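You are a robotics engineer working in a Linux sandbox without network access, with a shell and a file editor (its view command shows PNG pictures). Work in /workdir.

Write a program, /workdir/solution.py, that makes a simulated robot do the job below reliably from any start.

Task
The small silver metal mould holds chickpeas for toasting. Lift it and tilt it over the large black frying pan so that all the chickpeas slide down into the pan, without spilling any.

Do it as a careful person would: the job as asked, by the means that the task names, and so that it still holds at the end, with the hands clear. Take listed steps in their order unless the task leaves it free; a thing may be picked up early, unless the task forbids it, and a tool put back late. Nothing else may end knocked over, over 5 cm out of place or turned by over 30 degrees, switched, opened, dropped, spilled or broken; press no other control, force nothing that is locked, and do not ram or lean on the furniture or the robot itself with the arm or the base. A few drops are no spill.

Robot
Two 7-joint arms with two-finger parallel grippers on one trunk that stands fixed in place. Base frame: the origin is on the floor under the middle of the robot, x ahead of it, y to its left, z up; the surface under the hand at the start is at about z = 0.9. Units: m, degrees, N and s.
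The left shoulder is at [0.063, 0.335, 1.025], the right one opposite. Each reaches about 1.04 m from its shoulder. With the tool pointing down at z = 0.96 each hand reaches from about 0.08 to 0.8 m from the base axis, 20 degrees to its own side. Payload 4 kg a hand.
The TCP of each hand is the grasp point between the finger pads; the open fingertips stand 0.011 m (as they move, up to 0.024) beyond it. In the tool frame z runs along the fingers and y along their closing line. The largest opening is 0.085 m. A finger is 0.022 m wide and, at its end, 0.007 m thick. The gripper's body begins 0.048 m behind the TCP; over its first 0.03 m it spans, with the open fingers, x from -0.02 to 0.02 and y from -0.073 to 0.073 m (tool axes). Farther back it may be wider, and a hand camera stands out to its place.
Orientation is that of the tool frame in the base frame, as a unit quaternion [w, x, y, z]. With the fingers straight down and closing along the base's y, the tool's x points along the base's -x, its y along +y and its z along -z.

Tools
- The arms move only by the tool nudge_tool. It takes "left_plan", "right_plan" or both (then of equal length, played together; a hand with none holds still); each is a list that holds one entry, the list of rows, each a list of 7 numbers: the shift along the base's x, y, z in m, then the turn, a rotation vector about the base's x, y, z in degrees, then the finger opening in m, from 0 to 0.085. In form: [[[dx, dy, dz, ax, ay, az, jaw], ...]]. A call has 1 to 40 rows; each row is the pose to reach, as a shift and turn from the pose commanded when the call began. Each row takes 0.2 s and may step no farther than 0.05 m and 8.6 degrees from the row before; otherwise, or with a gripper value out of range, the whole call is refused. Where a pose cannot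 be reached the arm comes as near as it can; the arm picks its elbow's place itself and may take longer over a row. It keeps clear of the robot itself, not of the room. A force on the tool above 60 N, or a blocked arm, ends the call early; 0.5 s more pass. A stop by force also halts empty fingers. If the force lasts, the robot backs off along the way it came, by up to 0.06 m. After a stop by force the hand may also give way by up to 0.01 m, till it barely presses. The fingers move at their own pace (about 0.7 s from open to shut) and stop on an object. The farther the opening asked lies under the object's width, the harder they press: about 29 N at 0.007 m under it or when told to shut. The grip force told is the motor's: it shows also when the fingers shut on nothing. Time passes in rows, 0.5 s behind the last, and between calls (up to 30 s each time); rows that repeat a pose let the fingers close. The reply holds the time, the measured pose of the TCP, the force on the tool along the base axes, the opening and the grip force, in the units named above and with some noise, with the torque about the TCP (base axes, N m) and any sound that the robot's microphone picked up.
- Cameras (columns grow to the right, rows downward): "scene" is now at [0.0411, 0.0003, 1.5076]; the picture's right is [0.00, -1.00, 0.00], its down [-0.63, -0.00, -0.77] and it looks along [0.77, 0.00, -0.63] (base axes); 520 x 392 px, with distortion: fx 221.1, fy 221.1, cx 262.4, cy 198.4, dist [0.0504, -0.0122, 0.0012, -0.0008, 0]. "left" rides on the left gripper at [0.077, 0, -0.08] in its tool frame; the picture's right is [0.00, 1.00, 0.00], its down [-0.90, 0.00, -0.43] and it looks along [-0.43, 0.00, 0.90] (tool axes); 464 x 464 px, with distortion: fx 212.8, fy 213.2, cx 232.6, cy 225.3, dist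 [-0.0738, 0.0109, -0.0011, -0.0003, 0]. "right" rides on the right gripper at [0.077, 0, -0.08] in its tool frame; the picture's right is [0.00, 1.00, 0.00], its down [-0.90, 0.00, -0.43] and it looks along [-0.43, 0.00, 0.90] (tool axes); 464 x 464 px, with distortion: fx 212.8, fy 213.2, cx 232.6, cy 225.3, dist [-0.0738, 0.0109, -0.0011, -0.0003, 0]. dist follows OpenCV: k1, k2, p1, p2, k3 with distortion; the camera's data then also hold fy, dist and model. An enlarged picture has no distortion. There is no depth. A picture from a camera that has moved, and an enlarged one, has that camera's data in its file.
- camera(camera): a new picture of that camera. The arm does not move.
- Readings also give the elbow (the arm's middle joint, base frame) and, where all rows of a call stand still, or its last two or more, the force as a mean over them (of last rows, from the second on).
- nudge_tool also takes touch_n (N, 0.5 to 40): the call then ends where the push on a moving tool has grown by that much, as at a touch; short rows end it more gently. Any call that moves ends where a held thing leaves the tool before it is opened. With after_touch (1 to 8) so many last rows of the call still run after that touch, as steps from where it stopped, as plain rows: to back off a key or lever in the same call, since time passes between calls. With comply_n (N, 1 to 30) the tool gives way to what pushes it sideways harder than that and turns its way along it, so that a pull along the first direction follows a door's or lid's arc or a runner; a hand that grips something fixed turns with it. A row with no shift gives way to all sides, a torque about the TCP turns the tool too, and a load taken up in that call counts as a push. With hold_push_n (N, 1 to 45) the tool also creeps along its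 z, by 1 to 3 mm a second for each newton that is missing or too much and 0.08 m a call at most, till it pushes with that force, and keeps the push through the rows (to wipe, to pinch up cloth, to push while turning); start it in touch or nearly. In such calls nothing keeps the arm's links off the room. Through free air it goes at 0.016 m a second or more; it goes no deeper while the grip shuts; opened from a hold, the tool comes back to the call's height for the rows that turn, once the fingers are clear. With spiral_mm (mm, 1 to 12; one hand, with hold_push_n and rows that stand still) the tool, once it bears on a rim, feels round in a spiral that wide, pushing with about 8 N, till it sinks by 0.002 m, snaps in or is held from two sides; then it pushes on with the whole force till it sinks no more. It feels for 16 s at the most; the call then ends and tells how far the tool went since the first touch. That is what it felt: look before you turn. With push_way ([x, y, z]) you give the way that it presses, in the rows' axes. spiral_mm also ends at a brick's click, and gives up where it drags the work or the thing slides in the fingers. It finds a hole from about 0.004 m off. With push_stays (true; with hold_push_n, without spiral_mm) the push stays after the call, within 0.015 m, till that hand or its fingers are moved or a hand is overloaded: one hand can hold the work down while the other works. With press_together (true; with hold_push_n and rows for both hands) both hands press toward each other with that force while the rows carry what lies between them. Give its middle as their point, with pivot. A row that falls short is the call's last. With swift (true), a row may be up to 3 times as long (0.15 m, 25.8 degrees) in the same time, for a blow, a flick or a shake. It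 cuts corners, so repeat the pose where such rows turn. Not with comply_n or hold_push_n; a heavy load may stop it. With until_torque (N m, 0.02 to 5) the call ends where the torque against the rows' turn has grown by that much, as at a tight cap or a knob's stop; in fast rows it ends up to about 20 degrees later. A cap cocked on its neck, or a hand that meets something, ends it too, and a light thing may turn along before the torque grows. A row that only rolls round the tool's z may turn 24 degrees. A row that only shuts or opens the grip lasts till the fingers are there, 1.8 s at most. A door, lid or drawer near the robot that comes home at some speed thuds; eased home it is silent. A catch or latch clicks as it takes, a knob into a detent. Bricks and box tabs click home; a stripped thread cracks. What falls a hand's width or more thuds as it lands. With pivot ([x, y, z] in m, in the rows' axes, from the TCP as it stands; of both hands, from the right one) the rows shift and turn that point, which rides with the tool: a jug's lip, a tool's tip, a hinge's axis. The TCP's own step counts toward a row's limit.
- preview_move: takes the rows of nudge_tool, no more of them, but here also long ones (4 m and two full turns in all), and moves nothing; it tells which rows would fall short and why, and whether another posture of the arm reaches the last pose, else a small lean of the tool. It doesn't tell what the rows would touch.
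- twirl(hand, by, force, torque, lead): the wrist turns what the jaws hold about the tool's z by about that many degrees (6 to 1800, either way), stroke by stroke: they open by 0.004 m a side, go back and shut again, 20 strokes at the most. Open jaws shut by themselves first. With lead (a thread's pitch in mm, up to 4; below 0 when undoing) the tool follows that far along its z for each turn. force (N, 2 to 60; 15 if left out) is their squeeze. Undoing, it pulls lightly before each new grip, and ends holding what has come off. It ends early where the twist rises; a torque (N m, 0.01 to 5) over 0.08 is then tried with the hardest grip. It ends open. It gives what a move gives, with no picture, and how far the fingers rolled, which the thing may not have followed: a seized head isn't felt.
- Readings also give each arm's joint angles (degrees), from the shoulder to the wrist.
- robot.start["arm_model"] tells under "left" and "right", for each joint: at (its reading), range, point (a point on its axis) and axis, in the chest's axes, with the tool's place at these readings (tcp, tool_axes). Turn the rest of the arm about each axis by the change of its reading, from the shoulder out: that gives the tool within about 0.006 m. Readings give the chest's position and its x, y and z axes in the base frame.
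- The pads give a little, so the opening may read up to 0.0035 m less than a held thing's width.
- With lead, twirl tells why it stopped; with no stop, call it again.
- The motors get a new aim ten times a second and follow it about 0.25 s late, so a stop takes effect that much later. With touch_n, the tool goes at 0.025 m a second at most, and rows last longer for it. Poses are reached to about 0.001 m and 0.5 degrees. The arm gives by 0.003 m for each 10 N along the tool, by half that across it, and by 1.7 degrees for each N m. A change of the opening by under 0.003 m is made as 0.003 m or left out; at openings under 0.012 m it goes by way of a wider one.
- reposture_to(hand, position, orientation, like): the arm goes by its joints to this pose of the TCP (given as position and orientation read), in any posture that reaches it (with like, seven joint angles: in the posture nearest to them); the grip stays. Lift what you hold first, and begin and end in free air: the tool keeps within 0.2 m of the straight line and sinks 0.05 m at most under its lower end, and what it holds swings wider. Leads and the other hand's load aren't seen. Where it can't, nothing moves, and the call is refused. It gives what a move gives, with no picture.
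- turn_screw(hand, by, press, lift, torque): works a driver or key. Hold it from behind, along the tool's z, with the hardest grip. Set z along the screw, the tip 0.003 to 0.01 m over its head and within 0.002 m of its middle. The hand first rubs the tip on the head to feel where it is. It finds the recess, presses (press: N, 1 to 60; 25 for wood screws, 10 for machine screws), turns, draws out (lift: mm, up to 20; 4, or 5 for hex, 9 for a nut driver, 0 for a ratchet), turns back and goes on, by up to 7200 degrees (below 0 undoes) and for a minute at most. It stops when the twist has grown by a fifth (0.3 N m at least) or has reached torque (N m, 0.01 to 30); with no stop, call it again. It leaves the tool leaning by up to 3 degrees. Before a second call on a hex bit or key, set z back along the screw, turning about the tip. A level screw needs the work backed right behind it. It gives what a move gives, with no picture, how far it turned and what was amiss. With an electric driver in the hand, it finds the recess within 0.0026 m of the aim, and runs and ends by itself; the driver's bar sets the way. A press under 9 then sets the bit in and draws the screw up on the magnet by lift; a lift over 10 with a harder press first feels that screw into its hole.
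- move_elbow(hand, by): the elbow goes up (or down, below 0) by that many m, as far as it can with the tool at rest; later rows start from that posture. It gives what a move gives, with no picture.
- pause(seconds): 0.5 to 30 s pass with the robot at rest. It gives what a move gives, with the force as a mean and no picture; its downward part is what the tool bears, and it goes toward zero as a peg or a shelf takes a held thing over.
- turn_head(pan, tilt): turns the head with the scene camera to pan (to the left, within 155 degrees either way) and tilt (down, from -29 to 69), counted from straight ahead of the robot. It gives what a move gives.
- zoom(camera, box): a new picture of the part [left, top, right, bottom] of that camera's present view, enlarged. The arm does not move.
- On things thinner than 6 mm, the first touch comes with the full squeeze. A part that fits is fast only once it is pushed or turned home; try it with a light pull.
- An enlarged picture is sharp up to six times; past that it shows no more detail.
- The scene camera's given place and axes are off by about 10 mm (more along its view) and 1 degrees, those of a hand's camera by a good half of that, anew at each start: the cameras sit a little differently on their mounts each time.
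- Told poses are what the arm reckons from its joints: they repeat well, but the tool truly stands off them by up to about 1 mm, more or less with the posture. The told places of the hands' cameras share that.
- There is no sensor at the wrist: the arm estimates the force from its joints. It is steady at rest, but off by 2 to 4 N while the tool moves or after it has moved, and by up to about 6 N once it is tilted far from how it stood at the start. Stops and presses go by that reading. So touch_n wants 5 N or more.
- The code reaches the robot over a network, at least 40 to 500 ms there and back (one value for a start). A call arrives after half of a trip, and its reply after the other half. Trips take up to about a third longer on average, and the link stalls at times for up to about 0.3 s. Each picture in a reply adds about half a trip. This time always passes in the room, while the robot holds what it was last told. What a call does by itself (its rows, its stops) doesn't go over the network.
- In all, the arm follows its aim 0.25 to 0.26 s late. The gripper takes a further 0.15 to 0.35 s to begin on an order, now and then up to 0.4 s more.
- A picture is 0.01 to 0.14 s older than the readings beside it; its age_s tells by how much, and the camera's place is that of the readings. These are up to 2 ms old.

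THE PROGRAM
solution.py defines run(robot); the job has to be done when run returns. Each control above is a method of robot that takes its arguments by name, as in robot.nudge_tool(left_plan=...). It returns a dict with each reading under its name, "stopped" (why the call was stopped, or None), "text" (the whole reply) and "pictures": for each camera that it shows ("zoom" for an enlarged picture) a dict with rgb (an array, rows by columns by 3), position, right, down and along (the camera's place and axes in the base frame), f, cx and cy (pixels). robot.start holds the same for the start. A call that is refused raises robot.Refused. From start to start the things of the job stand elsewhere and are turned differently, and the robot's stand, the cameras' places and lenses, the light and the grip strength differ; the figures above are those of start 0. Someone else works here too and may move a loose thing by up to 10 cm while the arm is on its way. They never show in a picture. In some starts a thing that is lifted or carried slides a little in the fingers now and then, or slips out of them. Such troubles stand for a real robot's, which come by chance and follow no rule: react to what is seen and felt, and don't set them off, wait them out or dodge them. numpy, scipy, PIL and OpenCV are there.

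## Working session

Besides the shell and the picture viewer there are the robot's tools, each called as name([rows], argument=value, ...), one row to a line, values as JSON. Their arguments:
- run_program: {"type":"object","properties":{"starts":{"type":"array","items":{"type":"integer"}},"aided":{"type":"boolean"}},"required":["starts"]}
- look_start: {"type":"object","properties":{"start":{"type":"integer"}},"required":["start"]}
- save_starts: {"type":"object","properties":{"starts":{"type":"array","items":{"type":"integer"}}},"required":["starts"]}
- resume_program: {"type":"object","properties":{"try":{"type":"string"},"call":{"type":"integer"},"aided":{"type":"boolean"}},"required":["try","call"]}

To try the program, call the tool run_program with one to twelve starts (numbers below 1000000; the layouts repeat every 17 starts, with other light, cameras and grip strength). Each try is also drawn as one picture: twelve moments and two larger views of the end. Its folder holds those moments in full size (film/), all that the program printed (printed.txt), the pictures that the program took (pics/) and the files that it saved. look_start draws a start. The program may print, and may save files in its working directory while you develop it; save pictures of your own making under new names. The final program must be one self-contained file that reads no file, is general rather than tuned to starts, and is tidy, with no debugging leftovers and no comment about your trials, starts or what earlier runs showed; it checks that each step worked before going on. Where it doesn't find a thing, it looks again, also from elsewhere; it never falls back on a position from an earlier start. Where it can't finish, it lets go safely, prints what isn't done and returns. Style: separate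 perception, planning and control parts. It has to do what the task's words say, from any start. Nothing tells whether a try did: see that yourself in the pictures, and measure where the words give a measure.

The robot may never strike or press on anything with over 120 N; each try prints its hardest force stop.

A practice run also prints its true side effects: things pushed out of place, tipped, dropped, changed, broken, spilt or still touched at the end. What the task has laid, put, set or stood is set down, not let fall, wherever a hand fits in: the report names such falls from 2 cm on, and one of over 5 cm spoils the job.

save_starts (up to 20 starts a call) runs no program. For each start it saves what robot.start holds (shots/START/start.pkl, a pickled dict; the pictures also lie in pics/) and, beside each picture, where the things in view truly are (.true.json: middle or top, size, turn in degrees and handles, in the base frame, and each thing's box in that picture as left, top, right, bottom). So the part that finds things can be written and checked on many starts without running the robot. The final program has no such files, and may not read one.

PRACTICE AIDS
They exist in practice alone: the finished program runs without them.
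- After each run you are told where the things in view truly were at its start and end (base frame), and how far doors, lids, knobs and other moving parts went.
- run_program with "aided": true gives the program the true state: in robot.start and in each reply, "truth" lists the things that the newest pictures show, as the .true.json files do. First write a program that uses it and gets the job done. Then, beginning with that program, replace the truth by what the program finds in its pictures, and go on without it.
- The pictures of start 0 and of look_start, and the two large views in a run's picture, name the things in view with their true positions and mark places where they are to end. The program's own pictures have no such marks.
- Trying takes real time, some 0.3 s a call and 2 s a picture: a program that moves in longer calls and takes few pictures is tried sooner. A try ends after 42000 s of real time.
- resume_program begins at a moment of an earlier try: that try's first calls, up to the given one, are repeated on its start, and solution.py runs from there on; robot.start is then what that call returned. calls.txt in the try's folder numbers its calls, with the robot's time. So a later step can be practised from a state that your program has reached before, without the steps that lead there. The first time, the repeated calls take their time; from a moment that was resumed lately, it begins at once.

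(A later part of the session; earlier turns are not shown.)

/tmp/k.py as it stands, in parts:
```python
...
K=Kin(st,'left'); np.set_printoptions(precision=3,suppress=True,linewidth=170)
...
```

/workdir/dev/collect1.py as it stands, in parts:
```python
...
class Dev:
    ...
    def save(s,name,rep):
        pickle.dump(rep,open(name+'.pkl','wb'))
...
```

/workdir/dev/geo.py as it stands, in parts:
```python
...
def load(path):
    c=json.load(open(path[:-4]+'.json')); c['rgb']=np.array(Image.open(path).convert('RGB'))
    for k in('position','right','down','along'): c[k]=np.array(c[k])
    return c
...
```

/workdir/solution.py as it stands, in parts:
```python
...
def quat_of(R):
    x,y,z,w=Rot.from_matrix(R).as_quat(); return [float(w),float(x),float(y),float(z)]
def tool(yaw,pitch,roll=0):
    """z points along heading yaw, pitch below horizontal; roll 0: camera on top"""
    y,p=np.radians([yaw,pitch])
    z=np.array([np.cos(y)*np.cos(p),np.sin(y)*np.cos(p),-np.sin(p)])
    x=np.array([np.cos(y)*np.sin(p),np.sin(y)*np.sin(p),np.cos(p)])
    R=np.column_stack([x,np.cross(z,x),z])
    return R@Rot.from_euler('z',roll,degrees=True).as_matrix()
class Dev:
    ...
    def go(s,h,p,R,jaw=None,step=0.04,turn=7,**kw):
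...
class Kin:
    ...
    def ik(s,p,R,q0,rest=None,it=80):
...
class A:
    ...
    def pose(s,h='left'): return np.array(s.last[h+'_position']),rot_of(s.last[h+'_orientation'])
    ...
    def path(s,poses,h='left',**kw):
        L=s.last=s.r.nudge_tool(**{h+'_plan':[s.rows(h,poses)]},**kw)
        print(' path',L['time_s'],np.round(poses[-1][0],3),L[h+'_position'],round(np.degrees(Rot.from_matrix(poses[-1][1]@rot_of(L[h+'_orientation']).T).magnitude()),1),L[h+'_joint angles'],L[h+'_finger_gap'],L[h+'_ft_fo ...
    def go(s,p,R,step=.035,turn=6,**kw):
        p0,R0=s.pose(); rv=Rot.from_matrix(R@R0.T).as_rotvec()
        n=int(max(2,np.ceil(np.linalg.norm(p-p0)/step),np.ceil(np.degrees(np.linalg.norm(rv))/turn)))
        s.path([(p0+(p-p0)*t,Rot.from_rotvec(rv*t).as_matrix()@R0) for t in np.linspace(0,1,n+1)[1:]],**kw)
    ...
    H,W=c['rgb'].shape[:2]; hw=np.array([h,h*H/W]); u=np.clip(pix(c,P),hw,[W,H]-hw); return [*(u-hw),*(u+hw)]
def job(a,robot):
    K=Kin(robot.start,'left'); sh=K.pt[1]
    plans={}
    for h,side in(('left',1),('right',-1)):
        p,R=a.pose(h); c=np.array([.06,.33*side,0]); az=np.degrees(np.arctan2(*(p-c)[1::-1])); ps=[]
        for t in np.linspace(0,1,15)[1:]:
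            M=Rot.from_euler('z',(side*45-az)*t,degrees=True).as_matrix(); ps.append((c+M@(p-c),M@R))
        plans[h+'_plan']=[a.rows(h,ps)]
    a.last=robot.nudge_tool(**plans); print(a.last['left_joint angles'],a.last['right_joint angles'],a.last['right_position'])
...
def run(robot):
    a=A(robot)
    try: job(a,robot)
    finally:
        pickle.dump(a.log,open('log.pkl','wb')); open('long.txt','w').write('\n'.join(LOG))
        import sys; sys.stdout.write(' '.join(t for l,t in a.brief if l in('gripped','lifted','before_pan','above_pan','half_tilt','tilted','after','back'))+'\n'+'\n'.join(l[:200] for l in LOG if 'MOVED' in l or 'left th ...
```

run_program(starts=[2,6,10,9,5,15], aided=true)

```text
start 2: the program ran to its end; ended at 33 s after 21 calls; force stops 0; side effects: none; picture: runs/005_start2/film.png
truly, at the start (base frame, m): flan mould middle [0.526, 0.39, 0.924], turned -162.0 degrees; large frying pan middle [0.787, -0.283, 0.951], turned -98.0 degrees; oven function knob middle [0.362, -0.223, 0.8], turned to 0.0 degrees (shut 0.0, open 180.0); dishwasher delay button middle [0.338, 0.176, 0.783], slid to -0.0 (shut 0.0, open 0.002); dishwasher half load button middle [0.338, 0.139, 0.783], slid to -0.0 (shut 0.0, open 0.002); oven temperature knob middle [0.362, -0.293, 0.8], turned to 0.0 degrees (shut 0.0, open 275.0)
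truly, at the end (base frame, m): flan mould middle [0.571, 0.372, 0.924], turned -157.0 degrees; large frying pan middle [0.787, -0.283, 0.951], turned -98.0 degrees; tongs arm middle [0.826, 0.439, 0.996], turned to 0.2 degrees (shut 0.0, open 18.0); dishwasher intensive button middle [0.338, 0.405, 0.783], slid to -0.0 (shut 0.0, open 0.002); dishwasher quick button middle [0.338, 0.373, 0.783], slid to -0.0 (shut 0.0, open 0.002); dishwasher auto button middle [0.338, 0.437, 0.783], slid to -0.0 (shut 0.0, open 0.002); dishwasher eco button middle [0.338, 0.469, 0.783], slid to -0.0 (shut 0.0, open 0.002); kitchen tongs middle [0.854, 0.432, 1.02], turned 167.0 degrees; dishwasher power button middle [0.338, 0.513, 0.783], slid to -0.0 (shut 0.0, open 0.002); nylon scraper middle [0.841, 0.509, 1.011], turned 73.0 degrees; sponge middle [0.41, -0.75, 0.916]; wooden fork middle [0.852, 0.526, 1.029], turned 88.0 degrees; utensil crock middle [0.865, 0.493, 0.97], turned -90.0 degrees; saucepan middle [0.551, -0.402, 0.967], turned 75.0 degrees; salt jar middle [0.888, 0.367, 0.959], turned -90.0 degrees; dishwasher delay button middle [0.338, 0.176, 0.783], slid to -0.0 (shut 0.0, open 0.002)
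truly, parts that move: oven function knob turns from 0 (shut) to 180 (open) degrees: 0 at the start, 0 to 0 on the way, 0 at the end; dishwasher delay button slides from 0 (shut) to 2 (open) mm: -0 at the start, -0 to -0 on the way, -0 at the end; dishwasher half load button slides from 0 (shut) to 2 (open) mm: -0 at the start, -0 to -0 on the way, -0 at the end; oven temperature knob turns from 0 (shut) to 275 (open) degrees: 0 at the start, 0 to 0 on the way, 0 at the end; front right ring knob turns from 0 (shut) to 240 (open) degrees: 0 at the start, 0 to 0 on the way, 0 at the end; back right ring knob turns from 0 (shut) to 240 (open) degrees: 0 at the start, 0 to 0 on the way, 0 at the end; dishwasher power button slides from 0 (shut) to 2 (open) mm: -0 at the start, -0 to -0 on the way, -0 at the end; microwave door turns from 0 (shut) to 100 (open) degrees: 0 at the start, 0 to 0 on the way, 0 at the end
gripp:65.5/-19,5/1 lifte:50.4/-90,73/0
 path 33.3 [0.526 0.39  1.064] [0.5256, 0.3896, 1.0297] 0.4 [-48.2, 28.5, -1.9, 125.9, 92.3, -73.1, -26.7] 0.0504 [0.4, 0.7, 0.4] stopped in row 5 (left hand): the held thing left the tool; the comman

start 6: the program ran to its end; ended at 70 s after 45 calls; force stops 0; side effects: none; picture: runs/005_start6/film.png
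truly, at the start (base frame, m): flan mould middle [0.579, 0.17, 0.924], turned 20.0 degrees; large frying pan middle [0.737, -0.283, 0.951], turned -98.0 degrees; dishwasher half load button middle [0.288, 0.139, 0.783], slid to -0.0 (shut 0.0, open 0.002); dishwasher delay button middle [0.288, 0.176, 0.783], slid to -0.0 (shut 0.0, open 0.002); saucepan middle [0.501, -0.402, 0.967], turned 75.0 degrees; oven function knob middle [0.312, -0.223, 0.8], turned to 0.0 degrees (shut 0.0, open 180.0); dishwasher start button middle [0.288, 0.041, 0.783], slid to -0.0 (shut 0.0, open 0.002); hood visor middle [0.657, -0.321, 1.495], slid to 0.0 (shut 0.0, open 0.15)
truly, at the end (base frame, m): flan mould middle [0.579, 0.172, 0.924], turned 8.0 degrees; large frying pan middle [0.737, -0.283, 0.951], turned -98.0 degrees; tongs arm middle [0.776, 0.439, 0.996], turned to 0.2 degrees (shut 0.0, open 18.0); dishwasher quick button middle [0.288, 0.373, 0.783], slid to -0.0 (shut 0.0, open 0.002); kitchen tongs middle [0.804, 0.432, 1.02], turned 167.0 degrees; dishwasher delay button middle [0.288, 0.176, 0.783], slid to -0.0 (shut 0.0, open 0.002); saucepan middle [0.501, -0.402, 0.967], turned 75.0 degrees; dishwasher half load button middle [0.288, 0.139, 0.783], slid to -0.0 (shut 0.0, open 0.002); sponge middle [0.36, -0.75, 0.916]; salt jar middle [0.838, 0.367, 0.959], turned -90.0 degrees; nylon scraper middle [0.791, 0.509, 1.011], turned 73.0 degrees; utensil crock middle [0.815, 0.493, 0.97], turned -90.0 degrees; dishwasher power button middle [0.288, 0.513, 0.783], slid to -0.0 (shut 0.0, open 0.002); nylon serving spoon middle [0.84, 0.457, 1.044], turned -53.0 degrees; wooden fork middle [0.802, 0.526, 1.029], turned 88.0 degrees; hood light button middle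 [0.6, -0.521, 1.506], slid to -0.0 (shut 0.0, open 0.002)
truly, parts that move: dishwasher half load button slides from 0 (shut) to 2 (open) mm: -0 at the start, -0 to -0 on the way, -0 at the end; dishwasher delay button slides from 0 (shut) to 2 (open) mm: -0 at the start, -0 to -0 on the way, -0 at the end; oven function knob turns from 0 (shut) to 180 (open) degrees: 0 at the start, 0 to 0 on the way, 0 at the end; dishwasher start button slides from 0 (shut) to 2 (open) mm: -0 at the start, -0 to -0 on the way, -0 at the end; hood visor slides from 0 (shut) to 150 (open) mm: 0 at the start, 0 to 0 on the way, 0 at the end; dishwasher power button slides from 0 (shut) to 2 (open) mm: -0 at the start, -0 to -0 on the way, -0 at the end; front right ring knob turns from 0 (shut) to 240 (open) degrees: 0 at the start, 0 to 0 on the way, 0 at the end; back right ring knob turns from 0 (shut) to 240 (open) degrees: 0 at the start, 0 to 0 on the way, 0 at the end
gripp:71.9/-19,5/0 lifte:71.9/-18,5/0 befor:71.9/-18,6/1 above:71.9/-18,6/0 half_:71.9/-19,6/39 tilte:71.9/-19,6/120 after:71.9/-18,6/0 back:65.7/-20,4/5

start 10: the program ran to its end; ended at 72 s after 45 calls; force stops 0; side effects: none; picture: runs/005_start10/film.png
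truly, at the start (base frame, m): flan mould middle [0.756, 0.235, 0.924], turned -147.0 degrees; large frying pan middle [0.837, -0.283, 0.951], turned -98.0 degrees; oven function knob middle [0.412, -0.223, 0.8], turned to 0.0 degrees (shut 0.0, open 180.0); oven temperature knob middle [0.412, -0.293, 0.8], turned to 0.0 degrees (shut 0.0, open 275.0); dishwasher power button middle [0.388, 0.513, 0.783], slid to -0.0 (shut 0.0, open 0.002); dishwasher eco button middle [0.388, 0.469, 0.783], slid to -0.0 (shut 0.0, open 0.002)
truly, at the end (base frame, m): flan mould middle [0.759, 0.232, 0.924], turned -153.0 degrees; large frying pan middle [0.837, -0.283, 0.951], turned -98.0 degrees; tongs arm middle [0.876, 0.439, 0.996], turned to 0.2 degrees (shut 0.0, open 18.0); kitchen tongs middle [0.904, 0.432, 1.02], turned 167.0 degrees; nylon scraper middle [0.891, 0.509, 1.011], turned 73.0 degrees; salt jar middle [0.938, 0.367, 0.959], turned -90.0 degrees; utensil crock middle [0.915, 0.493, 0.97], turned -90.0 degrees; nylon serving spoon middle [0.94, 0.457, 1.044], turned -53.0 degrees; wooden fork middle [0.902, 0.526, 1.029], turned 88.0 degrees; dishwasher quick button middle [0.388, 0.373, 0.783], slid to -0.0 (shut 0.0, open 0.002); dishwasher intensive button middle [0.388, 0.405, 0.783], slid to -0.0 (shut 0.0, open 0.002); wooden spatula middle [0.964, 0.47, 1.067], turned -27.0 degrees; dishwasher auto button middle [0.388, 0.437, 0.783], slid to -0.0 (shut 0.0, open 0.002); plastic cooking spoon middle [0.925, 0.537, 1.047], turned 101.0 degrees; dishwasher delay button middle [0.388, 0.176, 0.783], slid to -0.0 (shut 0.0, open 0.002); dishwasher eco button middle [0.388, 0.469, 0.783], slid to -0.0 (shut 0.0, open 0.002)
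truly, parts that move: oven function knob turns from 0 (shut) to 180 (open) degrees: 0 at the start, 0 to 0 on the way, 0 at the end; oven temperature knob turns from 0 (shut) to 275 (open) degrees: 0 at the start, 0 to 0 on the way, 0 at the end; dishwasher power button slides from 0 (shut) to 2 (open) mm: -0 at the start, -0 to -0 on the way, -0 at the end; dishwasher eco button slides from 0 (shut) to 2 (open) mm: -0 at the start, -0 to -0 on the way, -0 at the end; front right ring knob turns from 0 (shut) to 240 (open) degrees: 0 at the start, 0 to 0 on the way, 0 at the end; back right ring knob turns from 0 (shut) to 240 (open) degrees: 0 at the start, 0 to 0 on the way, 0 at the end; back left ring knob turns from 0 (shut) to 240 (open) degrees: 0 at the start, 0 to 0 on the way, 0 at the end; dishwasher quick button slides from 0 (shut) to 2 (open) mm: -0 at the start, -0 to -0 on the way, -0 at the end
gripp:65.9/-18,9/0 lifte:65.6/-18,8/1 befor:65.6/-18,9/0 above:65.6/-18,9/1 half_:65.6/-18,9/39 tilte:65.6/-16,9/120 after:65.6/-19,8/1 back:65.6/-17,8/0

start 9: the program ran to its end; ended at 79 s after 45 calls; force stops 0; side effects: none; picture: runs/005_start9/film.png
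truly, at the start (base frame, m): flan mould middle [0.396, 0.364, 0.924], turned -136.0 degrees; large frying pan middle [0.787, -0.233, 0.951], turned -98.0 degrees; oven function knob middle [0.362, -0.173, 0.8], turned to 0.0 degrees (shut 0.0, open 180.0); dishwasher start button middle [0.338, 0.091, 0.783], slid to -0.0 (shut 0.0, open 0.002); oven temperature knob middle [0.362, -0.243, 0.8], turned to 0.0 degrees (shut 0.0, open 275.0)
truly, at the end (base frame, m): flan mould middle [0.397, 0.365, 0.924], turned -132.0 degrees; large frying pan middle [0.787, -0.233, 0.951], turned -98.0 degrees; dishwasher auto button middle [0.338, 0.487, 0.783], slid to -0.0 (shut 0.0, open 0.002); dishwasher eco button middle [0.338, 0.519, 0.783], slid to -0.0 (shut 0.0, open 0.002); dishwasher intensive button middle [0.338, 0.455, 0.783], slid to -0.0 (shut 0.0, open 0.002); dishwasher power button middle [0.338, 0.563, 0.783], slid to -0.0 (shut 0.0, open 0.002); dishwasher quick button middle [0.338, 0.423, 0.783], slid to -0.0 (shut 0.0, open 0.002); sponge middle [0.41, -0.7, 0.916]; microwave door middle [0.528, -0.884, 1.051], turned to 0.0 degrees (shut 0.0, open 100.0); dishwasher delay button middle [0.338, 0.226, 0.783], slid to -0.0 (shut 0.0, open 0.002); saucepan middle [0.551, -0.352, 0.967], turned 75.0 degrees; dishwasher half load button middle [0.338, 0.189, 0.783], slid to -0.0 (shut 0.0, open 0.002); front right ring knob middle [0.362, -0.53, 0.8], turned to 0.0 degrees (shut 0.0, open 240.0); back right ring knob middle [0.362, -0.461, 0.8], turned to 0.0 degrees (shut 0.0, open 240.0)
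truly, parts that move: oven function knob turns from 0 (shut) to 180 (open) degrees: 0 at the start, 0 to 0 on the way, 0 at the end; dishwasher start button slides from 0 (shut) to 2 (open) mm: -0 at the start, -0 to -0 on the way, -0 at the end; oven temperature knob turns from 0 (shut) to 275 (open) degrees: 0 at the start, 0 to 0 on the way, 0 at the end; microwave door turns from 0 (shut) to 100 (open) degrees: 0 at the start, 0 to 0 on the way, 0 at the end; front right ring knob turns from 0 (shut) to 240 (open) degrees: 0 at the start, 0 to 0 on the way, 0 at the end; back right ring knob turns from 0 (shut) to 240 (open) degrees: 0 at the start, 0 to 0 on the way, 0 at the end; tongs arm turns from 0 (shut) to 18 (open) degrees: 0.2 at the start, 0.2 to 0.2 on the way, 0.2 at the end; dishwasher quick button slides from 0 (shut) to 2 (open) mm: -0 at the start, -0 to -0 on the way, -0 at the end
gripp:73.1/-20,6/0 lifte:73.1/-19,6/1 befor:73.1/-19,5/1 above:73.1/-19,6/0 half_:73.1/-19,6/39 tilte:72.1/-18,6/119 after:72.1/-19,6/1 back:72.1/-19,6/1

start 5: the program ran to its end; ended at 77 s after 45 calls; force stops 0; side effects: none; picture: runs/005_start5/film.png
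truly, at the start (base frame, m): flan mould middle [0.497, 0.347, 0.924], turned 130.0 degrees; large frying pan middle [0.787, -0.283, 0.951], turned -98.0 degrees; oven function knob middle [0.362, -0.223, 0.8], turned to 0.0 degrees (shut 0.0, open 180.0); dishwasher start button middle [0.338, 0.041, 0.783], slid to -0.0 (shut 0.0, open 0.002); oven temperature knob middle [0.362, -0.293, 0.8], turned to 0.0 degrees (shut 0.0, open 275.0)
truly, at the end (base frame, m): flan mould middle [0.5, 0.349, 0.924], turned 134.0 degrees; large frying pan middle [0.787, -0.283, 0.951], turned -98.0 degrees; dishwasher eco button middle [0.338, 0.469, 0.783], slid to -0.0 (shut 0.0, open 0.002); dishwasher auto button middle [0.338, 0.437, 0.783], slid to -0.0 (shut 0.0, open 0.002); dishwasher power button middle [0.338, 0.513, 0.783], slid to -0.0 (shut 0.0, open 0.002); dishwasher intensive button middle [0.338, 0.405, 0.783], slid to -0.0 (shut 0.0, open 0.002); dishwasher quick button middle [0.338, 0.373, 0.783], slid to -0.0 (shut 0.0, open 0.002); sponge middle [0.41, -0.75, 0.916]; saucepan middle [0.551, -0.402, 0.967], turned 75.0 degrees; dishwasher delay button middle [0.338, 0.176, 0.783], slid to -0.0 (shut 0.0, open 0.002); front right ring knob middle [0.362, -0.58, 0.8], turned to 0.0 degrees (shut 0.0, open 240.0); back right ring knob middle [0.362, -0.511, 0.8], turned to 0.0 degrees (shut 0.0, open 240.0); dishwasher half load button middle [0.338, 0.139, 0.783], slid to -0.0 (shut 0.0, open 0.002); microwave door middle [0.528, -0.934, 1.051], turned to 0.0 degrees (shut 0.0, open 100.0); tongs arm middle [0.826, 0.439, 0.996], turned to 0.2 degrees (shut 0.0, open 18.0); back left ring knob middle [0.362, -0.442, 0.8], turned to 0.0 degrees (shut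 0.0, open 240.0)
truly, parts that move: oven function knob turns from 0 (shut) to 180 (open) degrees: 0 at the start, 0 to 0 on the way, 0 at the end; dishwasher start button slides from 0 (shut) to 2 (open) mm: -0 at the start, -0 to -0 on the way, -0 at the end; oven temperature knob turns from 0 (shut) to 275 (open) degrees: 0 at the start, 0 to 0 on the way, 0 at the end; front right ring knob turns from 0 (shut) to 240 (open) degrees: 0 at the start, 0 to 0 on the way, 0 at the end; back right ring knob turns from 0 (shut) to 240 (open) degrees: 0 at the start, 0 to 0 on the way, 0 at the end; microwave door turns from 0 (shut) to 100 (open) degrees: 0 at the start, 0 to 0 on the way, 0 at the end; back left ring knob turns from 0 (shut) to 240 (open) degrees: 0 at the start, 0 to 0 on the way, 0 at the end; tongs arm turns from 0 (shut) to 18 (open) degrees: 0.2 at the start, 0.2 to 0.2 on the way, 0.2 at the end
gripp:65.6/-20,6/0 lifte:65.6/-19,6/0 befor:65.6/-19,7/0 above:65.6/-18,7/0 half_:65.6/-20,7/39 tilte:65.6/-20,7/117 after:65.6/-18,6/4 back:65.6/-18,6/4

start 15: the program ran to its end; ended at 69 s after 45 calls; force stops 0; side effects: none; picture: runs/005_start15/film.png
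truly, at the start (base frame, m): flan mould middle [0.689, 0.301, 0.924], turned -13.0 degrees; large frying pan middle [0.787, -0.283, 0.951], turned -98.0 degrees; oven function knob middle [0.362, -0.223, 0.8], turned to 0.0 degrees (shut 0.0, open 180.0); dishwasher power button middle [0.338, 0.513, 0.783], slid to -0.0 (shut 0.0, open 0.002); dishwasher eco button middle [0.338, 0.469, 0.783], slid to -0.0 (shut 0.0, open 0.002); dishwasher start button middle [0.338, 0.041, 0.783], slid to -0.0 (shut 0.0, open 0.002)
truly, at the end (base frame, m): flan mould middle [0.69, 0.3, 0.924], turned -14.0 degrees; large frying pan middle [0.787, -0.283, 0.951], turned -98.0 degrees; tongs arm middle [0.826, 0.439, 0.996], turned to 0.2 degrees (shut 0.0, open 18.0); kitchen tongs middle [0.854, 0.432, 1.02], turned 167.0 degrees; nylon scraper middle [0.841, 0.509, 1.011], turned 73.0 degrees; sponge middle [0.41, -0.75, 0.916]; dishwasher quick button middle [0.338, 0.373, 0.783], slid to -0.0 (shut 0.0, open 0.002); dishwasher intensive button middle [0.338, 0.405, 0.783], slid to -0.0 (shut 0.0, open 0.002); wooden fork middle [0.852, 0.526, 1.029], turned 88.0 degrees; utensil crock middle [0.865, 0.493, 0.97], turned -90.0 degrees; dishwasher auto button middle [0.338, 0.437, 0.783], slid to -0.0 (shut 0.0, open 0.002); salt jar middle [0.888, 0.367, 0.959], turned -90.0 degrees; dishwasher eco button middle [0.338, 0.469, 0.783], slid to -0.0 (shut 0.0, open 0.002); nylon serving spoon middle [0.89, 0.457, 1.044], turned -53.0 degrees; plastic cooking spoon middle [0.875, 0.537, 1.047], turned 101.0 degrees; dishwasher power button middle [0.338, 0.513, 0.783], slid to -0.0 (shut 0.0, open 0.002)
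truly, parts that move: oven function knob turns from 0 (shut) to 180 (open) degrees: 0 at the start, 0 to 0 on the way, 0 at the end; dishwasher power button slides from 0 (shut) to 2 (open) mm: -0 at the start, -0 to -0 on the way, -0 at the end; dishwasher eco button slides from 0 (shut) to 2 (open) mm: -0 at the start, -0 to -0 on the way, -0 at the end; dishwasher start button slides from 0 (shut) to 2 (open) mm: -0 at the start, -0 to -0 on the way, -0 at the end; front right ring knob turns from 0 (shut) to 240 (open) degrees: 0 at the start, 0 to 0 on the way, 0 at the end; back right ring knob turns from 0 (shut) to 240 (open) degrees: 0 at the start, 0 to 0 on the way, 0 at the end; microwave door turns from 0 (shut) to 100 (open) degrees: 0 at the start, 0 to 0 on the way, 0 at the end; back left ring knob turns from 0 (shut) to 240 (open) degrees: 0 at the start, 0 to 0 on the way, 0 at the end
gripp:73.1/-19,6/0 lifte:73.1/-18,6/0 befor:73.1/-19,7/0 above:72.8/-19,6/0 half_:72.8/-19,6/40 tilte:72.8/-17,6/120 after:72.8/-19,7/0 back:72.8/-18,6/0
```

```bash
cd /workdir; tail -7 runs/005_start2/long.txt | cut -c1-330; ls runs/005_start2/film | tr '\n' ' '; python3 - <<'EOF'
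import pickle,numpy as np
from PIL import Image,ImageDraw
W=Image.new('RGB',(3*464,464))
lg={e['label']:e for e in pickle.load(open(f'/workdir/runs/005_start2/log.pkl','rb'))}
for i,l in enumerate(['around','gripped','lifted']):
    im=Image.fromarray(lg[l]['pic']['rgb']); W.paste(im,(i*464,0))
W.save('/tmp/a.png')
EOF
```

```text
front mould [0.526, 0.39, 0.924] -162.0 0 in tool [ 0.001 -0.     0.078] pan [0.787, -0.283, 0.951]
 path 30.7 [0.526 0.39  0.944] [0.5266, 0.3898, 0.9446] 0.1 [-47.7, 42.5, -1.4, 127.8, 87.7, -73.3, -10.1] 0.0851 [-1.2, 1.3, 1.3] None []
around mould [0.526, 0.39, 0.924] -162.0 0 in tool [-0.02   0.     0.005] pan [0.787, -0.283, 0.951]
 path 31.8 [0.526 0.39  0.944] [0.5254, 0.3909, 0.9443] 0.1 [-48.0, 42.6, -1.3, 127.8, 87.9, -73.4, -10.0] 0.0655 [-1.2, 1.0, 2.2] None []
gripped mould [0.526, 0.391, 0.925] -158.0 1 in tool [-0.019 -0.     0.005] pan [0.787, -0.283, 0.951]
 path 33.3 [0.526 0.39  1.064] [0.5256, 0.3896, 1.0297] 0.4 [-48.2, 28.5, -1.9, 125.9, 92.3, -73.1, -26.7] 0.0504 [0.4, 0.7, 0.4] stopped in row 5 (left hand): the held thing left the tool; the commanded pose is now the measured one []
lifted mould [0.571, 0.372, 0.924] -157.0 0 in tool [-0.09  -0.014  0.073] pan [0.787, -0.283, 0.951]
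00_0s.png 01_5s.png 02_5s.png 03_5s.png 04_5s.png 05_19s.png 06_19s.png 07_25s.png 08_25s.png 09_31s.png 10_31s.png 11_33s.png 
```

View /tmp/a.png

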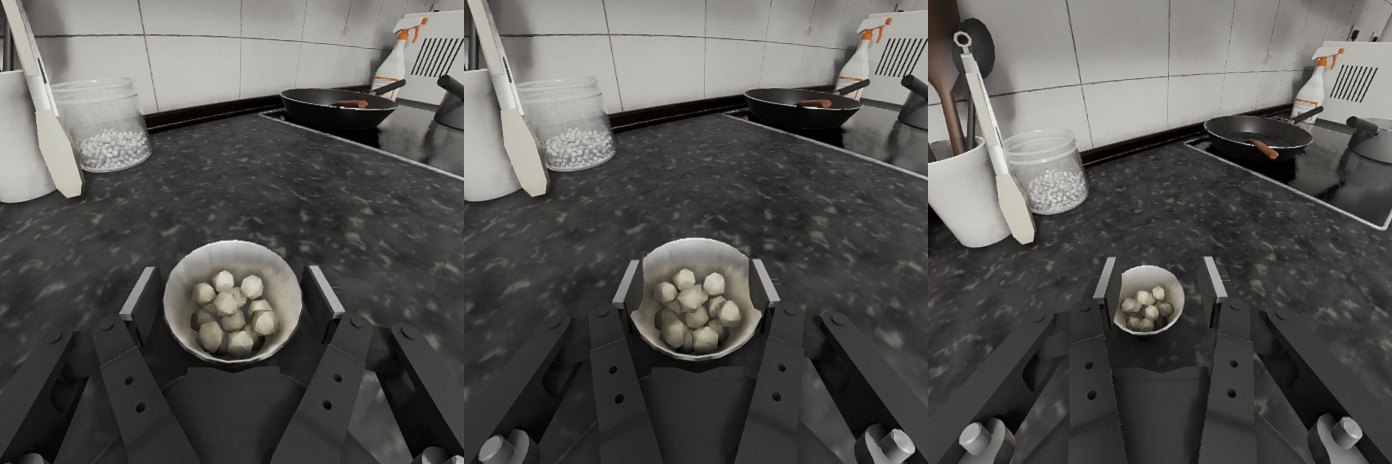

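```bash
cd /workdir; cp solution.py dev/collect2.py; python3 - <<'EOF'
s=open('/workdir/dev/collect2.py').read()
s=s[:s.index('def job(')]
s+='''
import sys
def run(robot):
    a=A(robot); K=Kin(robot.start,'left'); sh=K.pt[1]
    def T(): return [t for t in a.last['truth'] if t['name']=='flan mould'][0]
    p,R=a.pose('right'); c=np.array([.06,-.33,0]); az=np.degrees(np.arctan2(*(p-c)[1::-1]))
    a.path([(c+M@(p-c),M@R) for M in [Rot.from_euler('z',(-45-az)*t,degrees=True).as_matrix() for t in np.linspace(0,1,15)[1:]]],h='right')
    S=(sh+[.42,0,.13],tool(-45,25)); q0,e=K.ik(*S,[-42,4,0,116,111,-76,-63],rest=np.zeros(7))
    a.last=robot.reposture_to(hand='left',position=list(map(float,S[0])),orientation=quat_of(S[1]),like=list(map(float,q0)))
    a.last=robot.camera(camera='scene'); a.last=robot.camera(camera='left')
    home=np.array(T()['centre']); out=[]
    V=[(z,j,f) for f in(0,30) for z in(.944,.948) for j in(.05,.062)]
    rng=np.random.default_rng(int(home[0]*1e4)); V=[V[i] for i in rng.permutation(8)]+[V[i] for i in rng.permutation(4)]
    for z,j,f in V:
        t=T()
        if t['tilt']>10: out.append('TIPPED'); break
        m=np.array([*t['centre'][:2],z]); az=np.degrees(np.arctan2(*(m-sh)[1::-1]))
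        for d in range(25,120,5):
            if np.linalg.norm(m-0.31*tool(az-d,15)[:,2]-sh)>.33: break
        h=az-d+15; h-=(h-t['yaw']-f)%60; R=tool(h,15); hd=tool(h,0)[:,2]
        a.jaw['left']=.085
        a.go(m-.075*hd+[0,0,.06],R); a.go(m-.075*hd,R,step=.03); a.go(m,R,step=.02)
        a.jaw['left']=j; a.path([(m,R)]*2); tr=[]
        def note():
            P,Q=a.pose(); t=T(); v=Q.T@(np.array(t['centre'])-P)*1000; tr.append(f"{a.last['left_finger_gap']*1000:.0f}/{v[0]:.0f},{v[2]:.0f}"); return a.last['stopped'] is None
        note(); F=a.last['left_gripper_force']; up=np.r_[home[:2],z]
        for p,Q in[(m+[0,0,.06],R),(up+[.1,-.15,.12],tool(h+20,15)),(up+[.1,-.15,.12],tool(h+20,30,35)),(up+[0,0,.1],R),(up+[0,0,.004],R)]:
            a.go(p,Q,step=.025,turn=5)
            if not note(): tr.append('LOST'); break
        out.append(f"{z} {j} {f} {F:.0f}N "+' '.join(tr)+f" t{T()['tilt']}")
        a.jaw['left']=.085; a.path([a.pose()]*2); p,Q=a.pose(); a.go(p-.075*hd+[0,0,.01],Q)
    sys.stdout.write('\\n'.join(out)+'\\n')
'''
open('/workdir/solution.py','w').write(s)
EOF
```

```text
(no output)
```

run_program(starts=[2,5,0,11], aided=true)

```text
start 2: the program crashed; ended at 16 s after 4 calls; force stops 0; side effects: none; picture: runs/006_start2/film.png
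truly, at the start (base frame, m): flan mould middle [0.526, 0.39, 0.924], turned -162.0 degrees; large frying pan middle [0.787, -0.283, 0.951], turned -98.0 degrees; oven function knob middle [0.362, -0.223, 0.8], turned to 0.0 degrees (shut 0.0, open 180.0); dishwasher delay button middle [0.338, 0.176, 0.783], slid to -0.0 (shut 0.0, open 0.002); dishwasher half load button middle [0.338, 0.139, 0.783], slid to -0.0 (shut 0.0, open 0.002); oven temperature knob middle [0.362, -0.293, 0.8], turned to 0.0 degrees (shut 0.0, open 275.0)
truly, at the end (base frame, m): flan mould middle [0.526, 0.39, 0.924], turned -162.0 degrees; large frying pan middle [0.787, -0.283, 0.951], turned -98.0 degrees; sponge middle [0.41, -0.75, 0.916]; saucepan middle [0.551, -0.402, 0.967], turned 75.0 degrees; tongs arm middle [0.826, 0.439, 0.996], turned to 0.2 degrees (shut 0.0, open 18.0); dishwasher quick button middle [0.338, 0.373, 0.783], slid to -0.0 (shut 0.0, open 0.002); dishwasher intensive button middle [0.338, 0.405, 0.783], slid to -0.0 (shut 0.0, open 0.002); kitchen tongs middle [0.854, 0.432, 1.02], turned 167.0 degrees; front right ring knob middle [0.362, -0.58, 0.8], turned to 0.0 degrees (shut 0.0, open 240.0); dishwasher auto button middle [0.338, 0.437, 0.783], slid to -0.0 (shut 0.0, open 0.002); back right ring knob middle [0.362, -0.511, 0.8], turned to 0.0 degrees (shut 0.0, open 240.0); dishwasher eco button middle [0.338, 0.469, 0.783], slid to -0.0 (shut 0.0, open 0.002); nylon scraper middle [0.841, 0.509, 1.011], turned 73.0 degrees; dishwasher delay button middle [0.338, 0.176, 0.783], slid to -0.0 (shut 0.0, open 0.002); microwave door middle [0.528, -0.934, 1.051], turned to 0.0 degrees (shut 0.0, open 100.0); back left ring knob middle [0.362,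 -0.442, 0.8], turned to 0.0 degrees (shut 0.0, open 240.0)
truly, parts that move: oven function knob turns from 0 (shut) to 180 (open) degrees: 0 at the start, 0 to 0 on the way, 0 at the end; dishwasher delay button slides from 0 (shut) to 2 (open) mm: -0 at the start, -0 to -0 on the way, -0 at the end; dishwasher half load button slides from 0 (shut) to 2 (open) mm: -0 at the start, -0 to -0 on the way, -0 at the end; oven temperature knob turns from 0 (shut) to 275 (open) degrees: 0 at the start, 0 to 0 on the way, 0 at the end; front right ring knob turns from 0 (shut) to 240 (open) degrees: 0 at the start, 0 to 0 on the way, 0 at the end; back right ring knob turns from 0 (shut) to 240 (open) degrees: 0 at the start, 0 to 0 on the way, 0 at the end; microwave door turns from 0 (shut) to 100 (open) degrees: 0 at the start, 0 to 0 on the way, 0 at the end; back left ring knob turns from 0 (shut) to 240 (open) degrees: 0 at the start, 0 to 0 on the way, 0 at the end
Traceback (most recent call last):
  File "solution.py", line 106, in run
    a.go(m-.075*hd+[0,0,.06],R); a.go(m-.075*hd,R,step=.03); a.go(m,R,step=.02)
    ~~~~^^^^^^^^^^^^^^^^^^^^^^^
  File "solution.py", line 67, in go
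    p0,R0=s.pose(); rv=Rot.from_matrix(R@R0.T).as_rotvec()
          ~~~~~~^^
  File "solution.py", line 59, in pose
    def pose(s,h='left'): return np.array(s.last[h+'_position']),rot_of(s.last[h+'_orientation'])
                                          ~~~~~~^^^^^^^^^^^^^^^
KeyError: 'left_position'

start 5: the program crashed; ended at 21 s after 4 calls; force stops 0; side effects: none; picture: runs/006_start5/film.png
truly, at the start (base frame, m): flan mould middle [0.497, 0.347, 0.924], turned 130.0 degrees; large frying pan middle [0.787, -0.283, 0.951], turned -98.0 degrees; oven function knob middle [0.362, -0.223, 0.8], turned to 0.0 degrees (shut 0.0, open 180.0); dishwasher start button middle [0.338, 0.041, 0.783], slid to -0.0 (shut 0.0, open 0.002); oven temperature knob middle [0.362, -0.293, 0.8], turned to 0.0 degrees (shut 0.0, open 275.0)
truly, at the end (base frame, m): flan mould middle [0.497, 0.347, 0.924], turned 130.0 degrees; large frying pan middle [0.787, -0.283, 0.951], turned -98.0 degrees; sponge middle [0.41, -0.75, 0.916]; saucepan middle [0.551, -0.402, 0.967], turned 75.0 degrees; tongs arm middle [0.826, 0.439, 0.996], turned to 0.2 degrees (shut 0.0, open 18.0); dishwasher quick button middle [0.338, 0.373, 0.783], slid to -0.0 (shut 0.0, open 0.002); dishwasher intensive button middle [0.338, 0.405, 0.783], slid to -0.0 (shut 0.0, open 0.002); kitchen tongs middle [0.854, 0.432, 1.02], turned 167.0 degrees; front right ring knob middle [0.362, -0.58, 0.8], turned to 0.0 degrees (shut 0.0, open 240.0); dishwasher auto button middle [0.338, 0.437, 0.783], slid to -0.0 (shut 0.0, open 0.002); back right ring knob middle [0.362, -0.511, 0.8], turned to 0.0 degrees (shut 0.0, open 240.0); dishwasher eco button middle [0.338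, 0.469, 0.783], slid to -0.0 (shut 0.0, open 0.002); microwave door middle [0.528, -0.934, 1.051], turned to 0.0 degrees (shut 0.0, open 100.0); nylon scraper middle [0.841, 0.509, 1.011], turned 73.0 degrees; dishwasher delay button middle [0.338, 0.176, 0.783], slid to -0.0 (shut 0.0, open 0.002); wooden fork middle [0.852, 0.526, 1.029], turned 88.0 degrees
truly, parts that move: oven function knob turns from 0 (shut) to 180 (open) degrees: 0 at the start, 0 to 0 on the way, 0 at the end; dishwasher start button slides from 0 (shut) to 2 (open) mm: -0 at the start, -0 to -0 on the way, -0 at the end; oven temperature knob turns from 0 (shut) to 275 (open) degrees: 0 at the start, 0 to 0 on the way, 0 at the end; front right ring knob turns from 0 (shut) to 240 (open) degrees: 0 at the start, 0 to 0 on the way, 0 at the end; back right ring knob turns from 0 (shut) to 240 (open) degrees: 0 at the start, 0 to 0 on the way, 0 at the end; microwave door turns from 0 (shut) to 100 (open) degrees: 0 at the start, 0 to 0 on the way, 0 at the end; back left ring knob turns from 0 (shut) to 240 (open) degrees: 0 at the start, 0 to 0 on the way, 0 at the end; tongs arm turns from 0 (shut) to 18 (open) degrees: 0.2 at the start, 0.2 to 0.2 on the way, 0.2 at the end
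Traceback (most recent call last):
  File "solution.py", line 106, in run
    a.go(m-.075*hd+[0,0,.06],R); a.go(m-.075*hd,R,step=.03); a.go(m,R,step=.02)
    ~~~~^^^^^^^^^^^^^^^^^^^^^^^
  File "solution.py", line 67, in go
    p0,R0=s.pose(); rv=Rot.from_matrix(R@R0.T).as_rotvec()
          ~~~~~~^^
  File "solution.py", line 59, in pose
    def pose(s,h='left'): return np.array(s.last[h+'_position']),rot_of(s.last[h+'_orientation'])
                                          ~~~~~~^^^^^^^^^^^^^^^
KeyError: 'left_position'

start 0: the program crashed; ended at 19 s after 4 calls; force stops 0; side effects: none; picture: runs/006_start0/film.png
truly, at the start (base frame, m): flan mould middle [0.452, 0.338, 0.924], turned -121.0 degrees; large frying pan middle [0.837, -0.283, 0.951], turned -98.0 degrees; dishwasher delay button middle [0.388, 0.176, 0.783], slid to -0.0 (shut 0.0, open 0.002); dishwasher half load button middle [0.388, 0.139, 0.783], slid to -0.0 (shut 0.0, open 0.002); oven function knob middle [0.412, -0.223, 0.8], turned to 0.0 degrees (shut 0.0, open 180.0); dishwasher start button middle [0.388, 0.041, 0.783], slid to -0.0 (shut 0.0, open 0.002)
truly, at the end (base frame, m): flan mould middle [0.452, 0.338, 0.924], turned -121.0 degrees; large frying pan middle [0.837, -0.283, 0.951], turned -98.0 degrees; sponge middle [0.46, -0.75, 0.916]; dishwasher quick button middle [0.388, 0.373, 0.783], slid to -0.0 (shut 0.0, open 0.002); dishwasher intensive button middle [0.388, 0.405, 0.783], slid to -0.0 (shut 0.0, open 0.002); dishwasher auto button middle [0.388, 0.437, 0.783], slid to -0.0 (shut 0.0, open 0.002); saucepan middle [0.601, -0.402, 0.967], turned 75.0 degrees; dishwasher eco button middle [0.388, 0.469, 0.783], slid to -0.0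 (shut 0.0, open 0.002); dishwasher delay button middle [0.388, 0.176, 0.783], slid to -0.0 (shut 0.0, open 0.002); front right ring knob middle [0.412, -0.58, 0.8], turned to 0.0 degrees (shut 0.0, open 240.0); dishwasher power button middle [0.388, 0.513, 0.783], slid to -0.0 (shut 0.0, open 0.002); back right ring knob middle [0.412, -0.511, 0.8], turned to 0.0 degrees (shut 0.0, open 240.0); dishwasher half load button middle [0.388, 0.139, 0.783], slid to -0.0 (shut 0.0, open 0.002); tongs arm middle [0.876, 0.439, 0.996], turned to 0.2 degrees (shut 0.0, open 18.0); back left ring knob middle [0.412, -0.442, 0.8], turned to 0.0 degrees (shut 0.0, open 240.0); microwave door middle [0.578, -0.934, 1.051], turned to 0.0 degrees (shut 0.0, open 100.0)
truly, parts that move: dishwasher delay button slides from 0 (shut) to 2 (open) mm: -0 at the start, -0 to -0 on the way, -0 at the end; dishwasher half load button slides from 0 (shut) to 2 (open) mm: -0 at the start, -0 to -0 on the way, -0 at the end; oven function knob turns from 0 (shut) to 180 (open) degrees: 0 at the start, 0 to 0 on the way, 0 at the end; dishwasher start button slides from 0 (shut) to 2 (open) mm: -0 at the start, -0 to -0 on the way, -0 at the end; front right ring knob turns from 0 (shut) to 240 (open) degrees: 0 at the start, 0 to 0 on the way, 0 at the end; back right ring knob turns from 0 (shut) to 240 (open) degrees: 0 at the start, 0 to 0 on the way, 0 at the end; back left ring knob turns from 0 (shut) to 240 (open) degrees: 0 at the start, 0 to 0 on the way, 0 at the end; microwave door turns from 0 (shut) to 100 (open) degrees: 0 at the start, 0 to 0 on the way, 0 at the end
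Traceback (most recent call last):
  File "solution.py", line 106, in run
    a.go(m-.075*hd+[0,0,.06],R); a.go(m-.075*hd,R,step=.03); a.go(m,R,step=.02)
    ~~~~^^^^^^^^^^^^^^^^^^^^^^^
  File "solution.py", line 67, in go
    p0,R0=s.pose(); rv=Rot.from_matrix(R@R0.T).as_rotvec()
          ~~~~~~^^
  File "solution.py", line 59, in pose
    def pose(s,h='left'): return np.array(s.last[h+'_position']),rot_of(s.last[h+'_orientation'])
                                          ~~~~~~^^^^^^^^^^^^^^^
KeyError: 'left_position'

start 11: the program crashed; ended at 19 s after 4 calls; force stops 0; side effects: none; picture: runs/006_start11/film.png
truly, at the start (base frame, m): flan mould middle [0.61, 0.135, 0.924], turned 4.0 degrees; large frying pan middle [0.787, -0.283, 0.951], turned -98.0 degrees; saucepan middle [0.551, -0.402, 0.967], turned 75.0 degrees; oven function knob middle [0.362, -0.223, 0.8], turned to 0.0 degrees (shut 0.0, open 180.0)
truly, at the end (base frame, m): flan mould middle [0.61, 0.135, 0.924], turned 4.0 degrees; large frying pan middle [0.787, -0.283, 0.951], turned -98.0 degrees; tongs arm middle [0.826, 0.439, 0.996], turned to 0.2 degrees (shut 0.0, open 18.0); dishwasher quick button middle [0.338, 0.373, 0.783], slid to -0.0 (shut 0.0, open 0.002); dishwasher intensive button middle [0.338, 0.405, 0.783], slid to -0.0 (shut 0.0, open 0.002); sponge middle [0.41, -0.75, 0.916]; saucepan middle [0.551, -0.402, 0.967], turned 75.0 degrees; kitchen tongs middle [0.854, 0.432, 1.02], turned 167.0 degrees; dishwasher auto button middle [0.338, 0.437, 0.783], slid to -0.0 (shut 0.0, open 0.002); dishwasher eco button middle [0.338, 0.469, 0.783], slid to -0.0 (shut 0.0, open 0.002); dishwasher delay button middle [0.338, 0.176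, 0.783], slid to -0.0 (shut 0.0, open 0.002); dishwasher power button middle [0.338, 0.513, 0.783], slid to -0.0 (shut 0.0, open 0.002); nylon serving spoon middle [0.89, 0.457, 1.044], turned -53.0 degrees; dishwasher half load button middle [0.338, 0.139, 0.783], slid to -0.0 (shut 0.0, open 0.002); front right ring knob middle [0.362, -0.58, 0.8], turned to 0.0 degrees (shut 0.0, open 240.0); back right ring knob middle [0.362, -0.511, 0.8], turned to 0.0 degrees (shut 0.0, open 240.0)
truly, parts that move: oven function knob turns from 0 (shut) to 180 (open) degrees: 0 at the start, 0 to 0 on the way, 0 at the end; front right ring knob turns from 0 (shut) to 240 (open) degrees: 0 at the start, 0 to 0 on the way, 0 at the end; back right ring knob turns from 0 (shut) to 240 (open) degrees: 0 at the start, 0 to 0 on the way, 0 at the end; tongs arm turns from 0 (shut) to 18 (open) degrees: 0.2 at the start, 0.2 to 0.2 on the way, 0.2 at the end; dishwasher quick button slides from 0 (shut) to 2 (open) mm: -0 at the start, -0 to -0 on the way, -0 at the end; dishwasher intensive button slides from 0 (shut) to 2 (open) mm: -0 at the start, -0 to -0 on the way, -0 at the end; dishwasher auto button slides from 0 (shut) to 2 (open) mm: -0 at the start, -0 to -0 on the way, -0 at the end; dishwasher eco button slides from 0 (shut) to 2 (open) mm: -0 at the start, -0 to -0 on the way, -0 at the end
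Traceback (most recent call last):
  File "solution.py", line 106, in run
    a.go(m-.075*hd+[0,0,.06],R); a.go(m-.075*hd,R,step=.03); a.go(m,R,step=.02)
    ~~~~^^^^^^^^^^^^^^^^^^^^^^^
  File "solution.py", line 67, in go
    p0,R0=s.pose(); rv=Rot.from_matrix(R@R0.T).as_rotvec()
          ~~~~~~^^
  File "solution.py", line 59, in pose
    def pose(s,h='left'): return np.array(s.last[h+'_position']),rot_of(s.last[h+'_orientation'])
                                          ~~~~~~^^^^^^^^^^^^^^^
KeyError: 'left_position'
```

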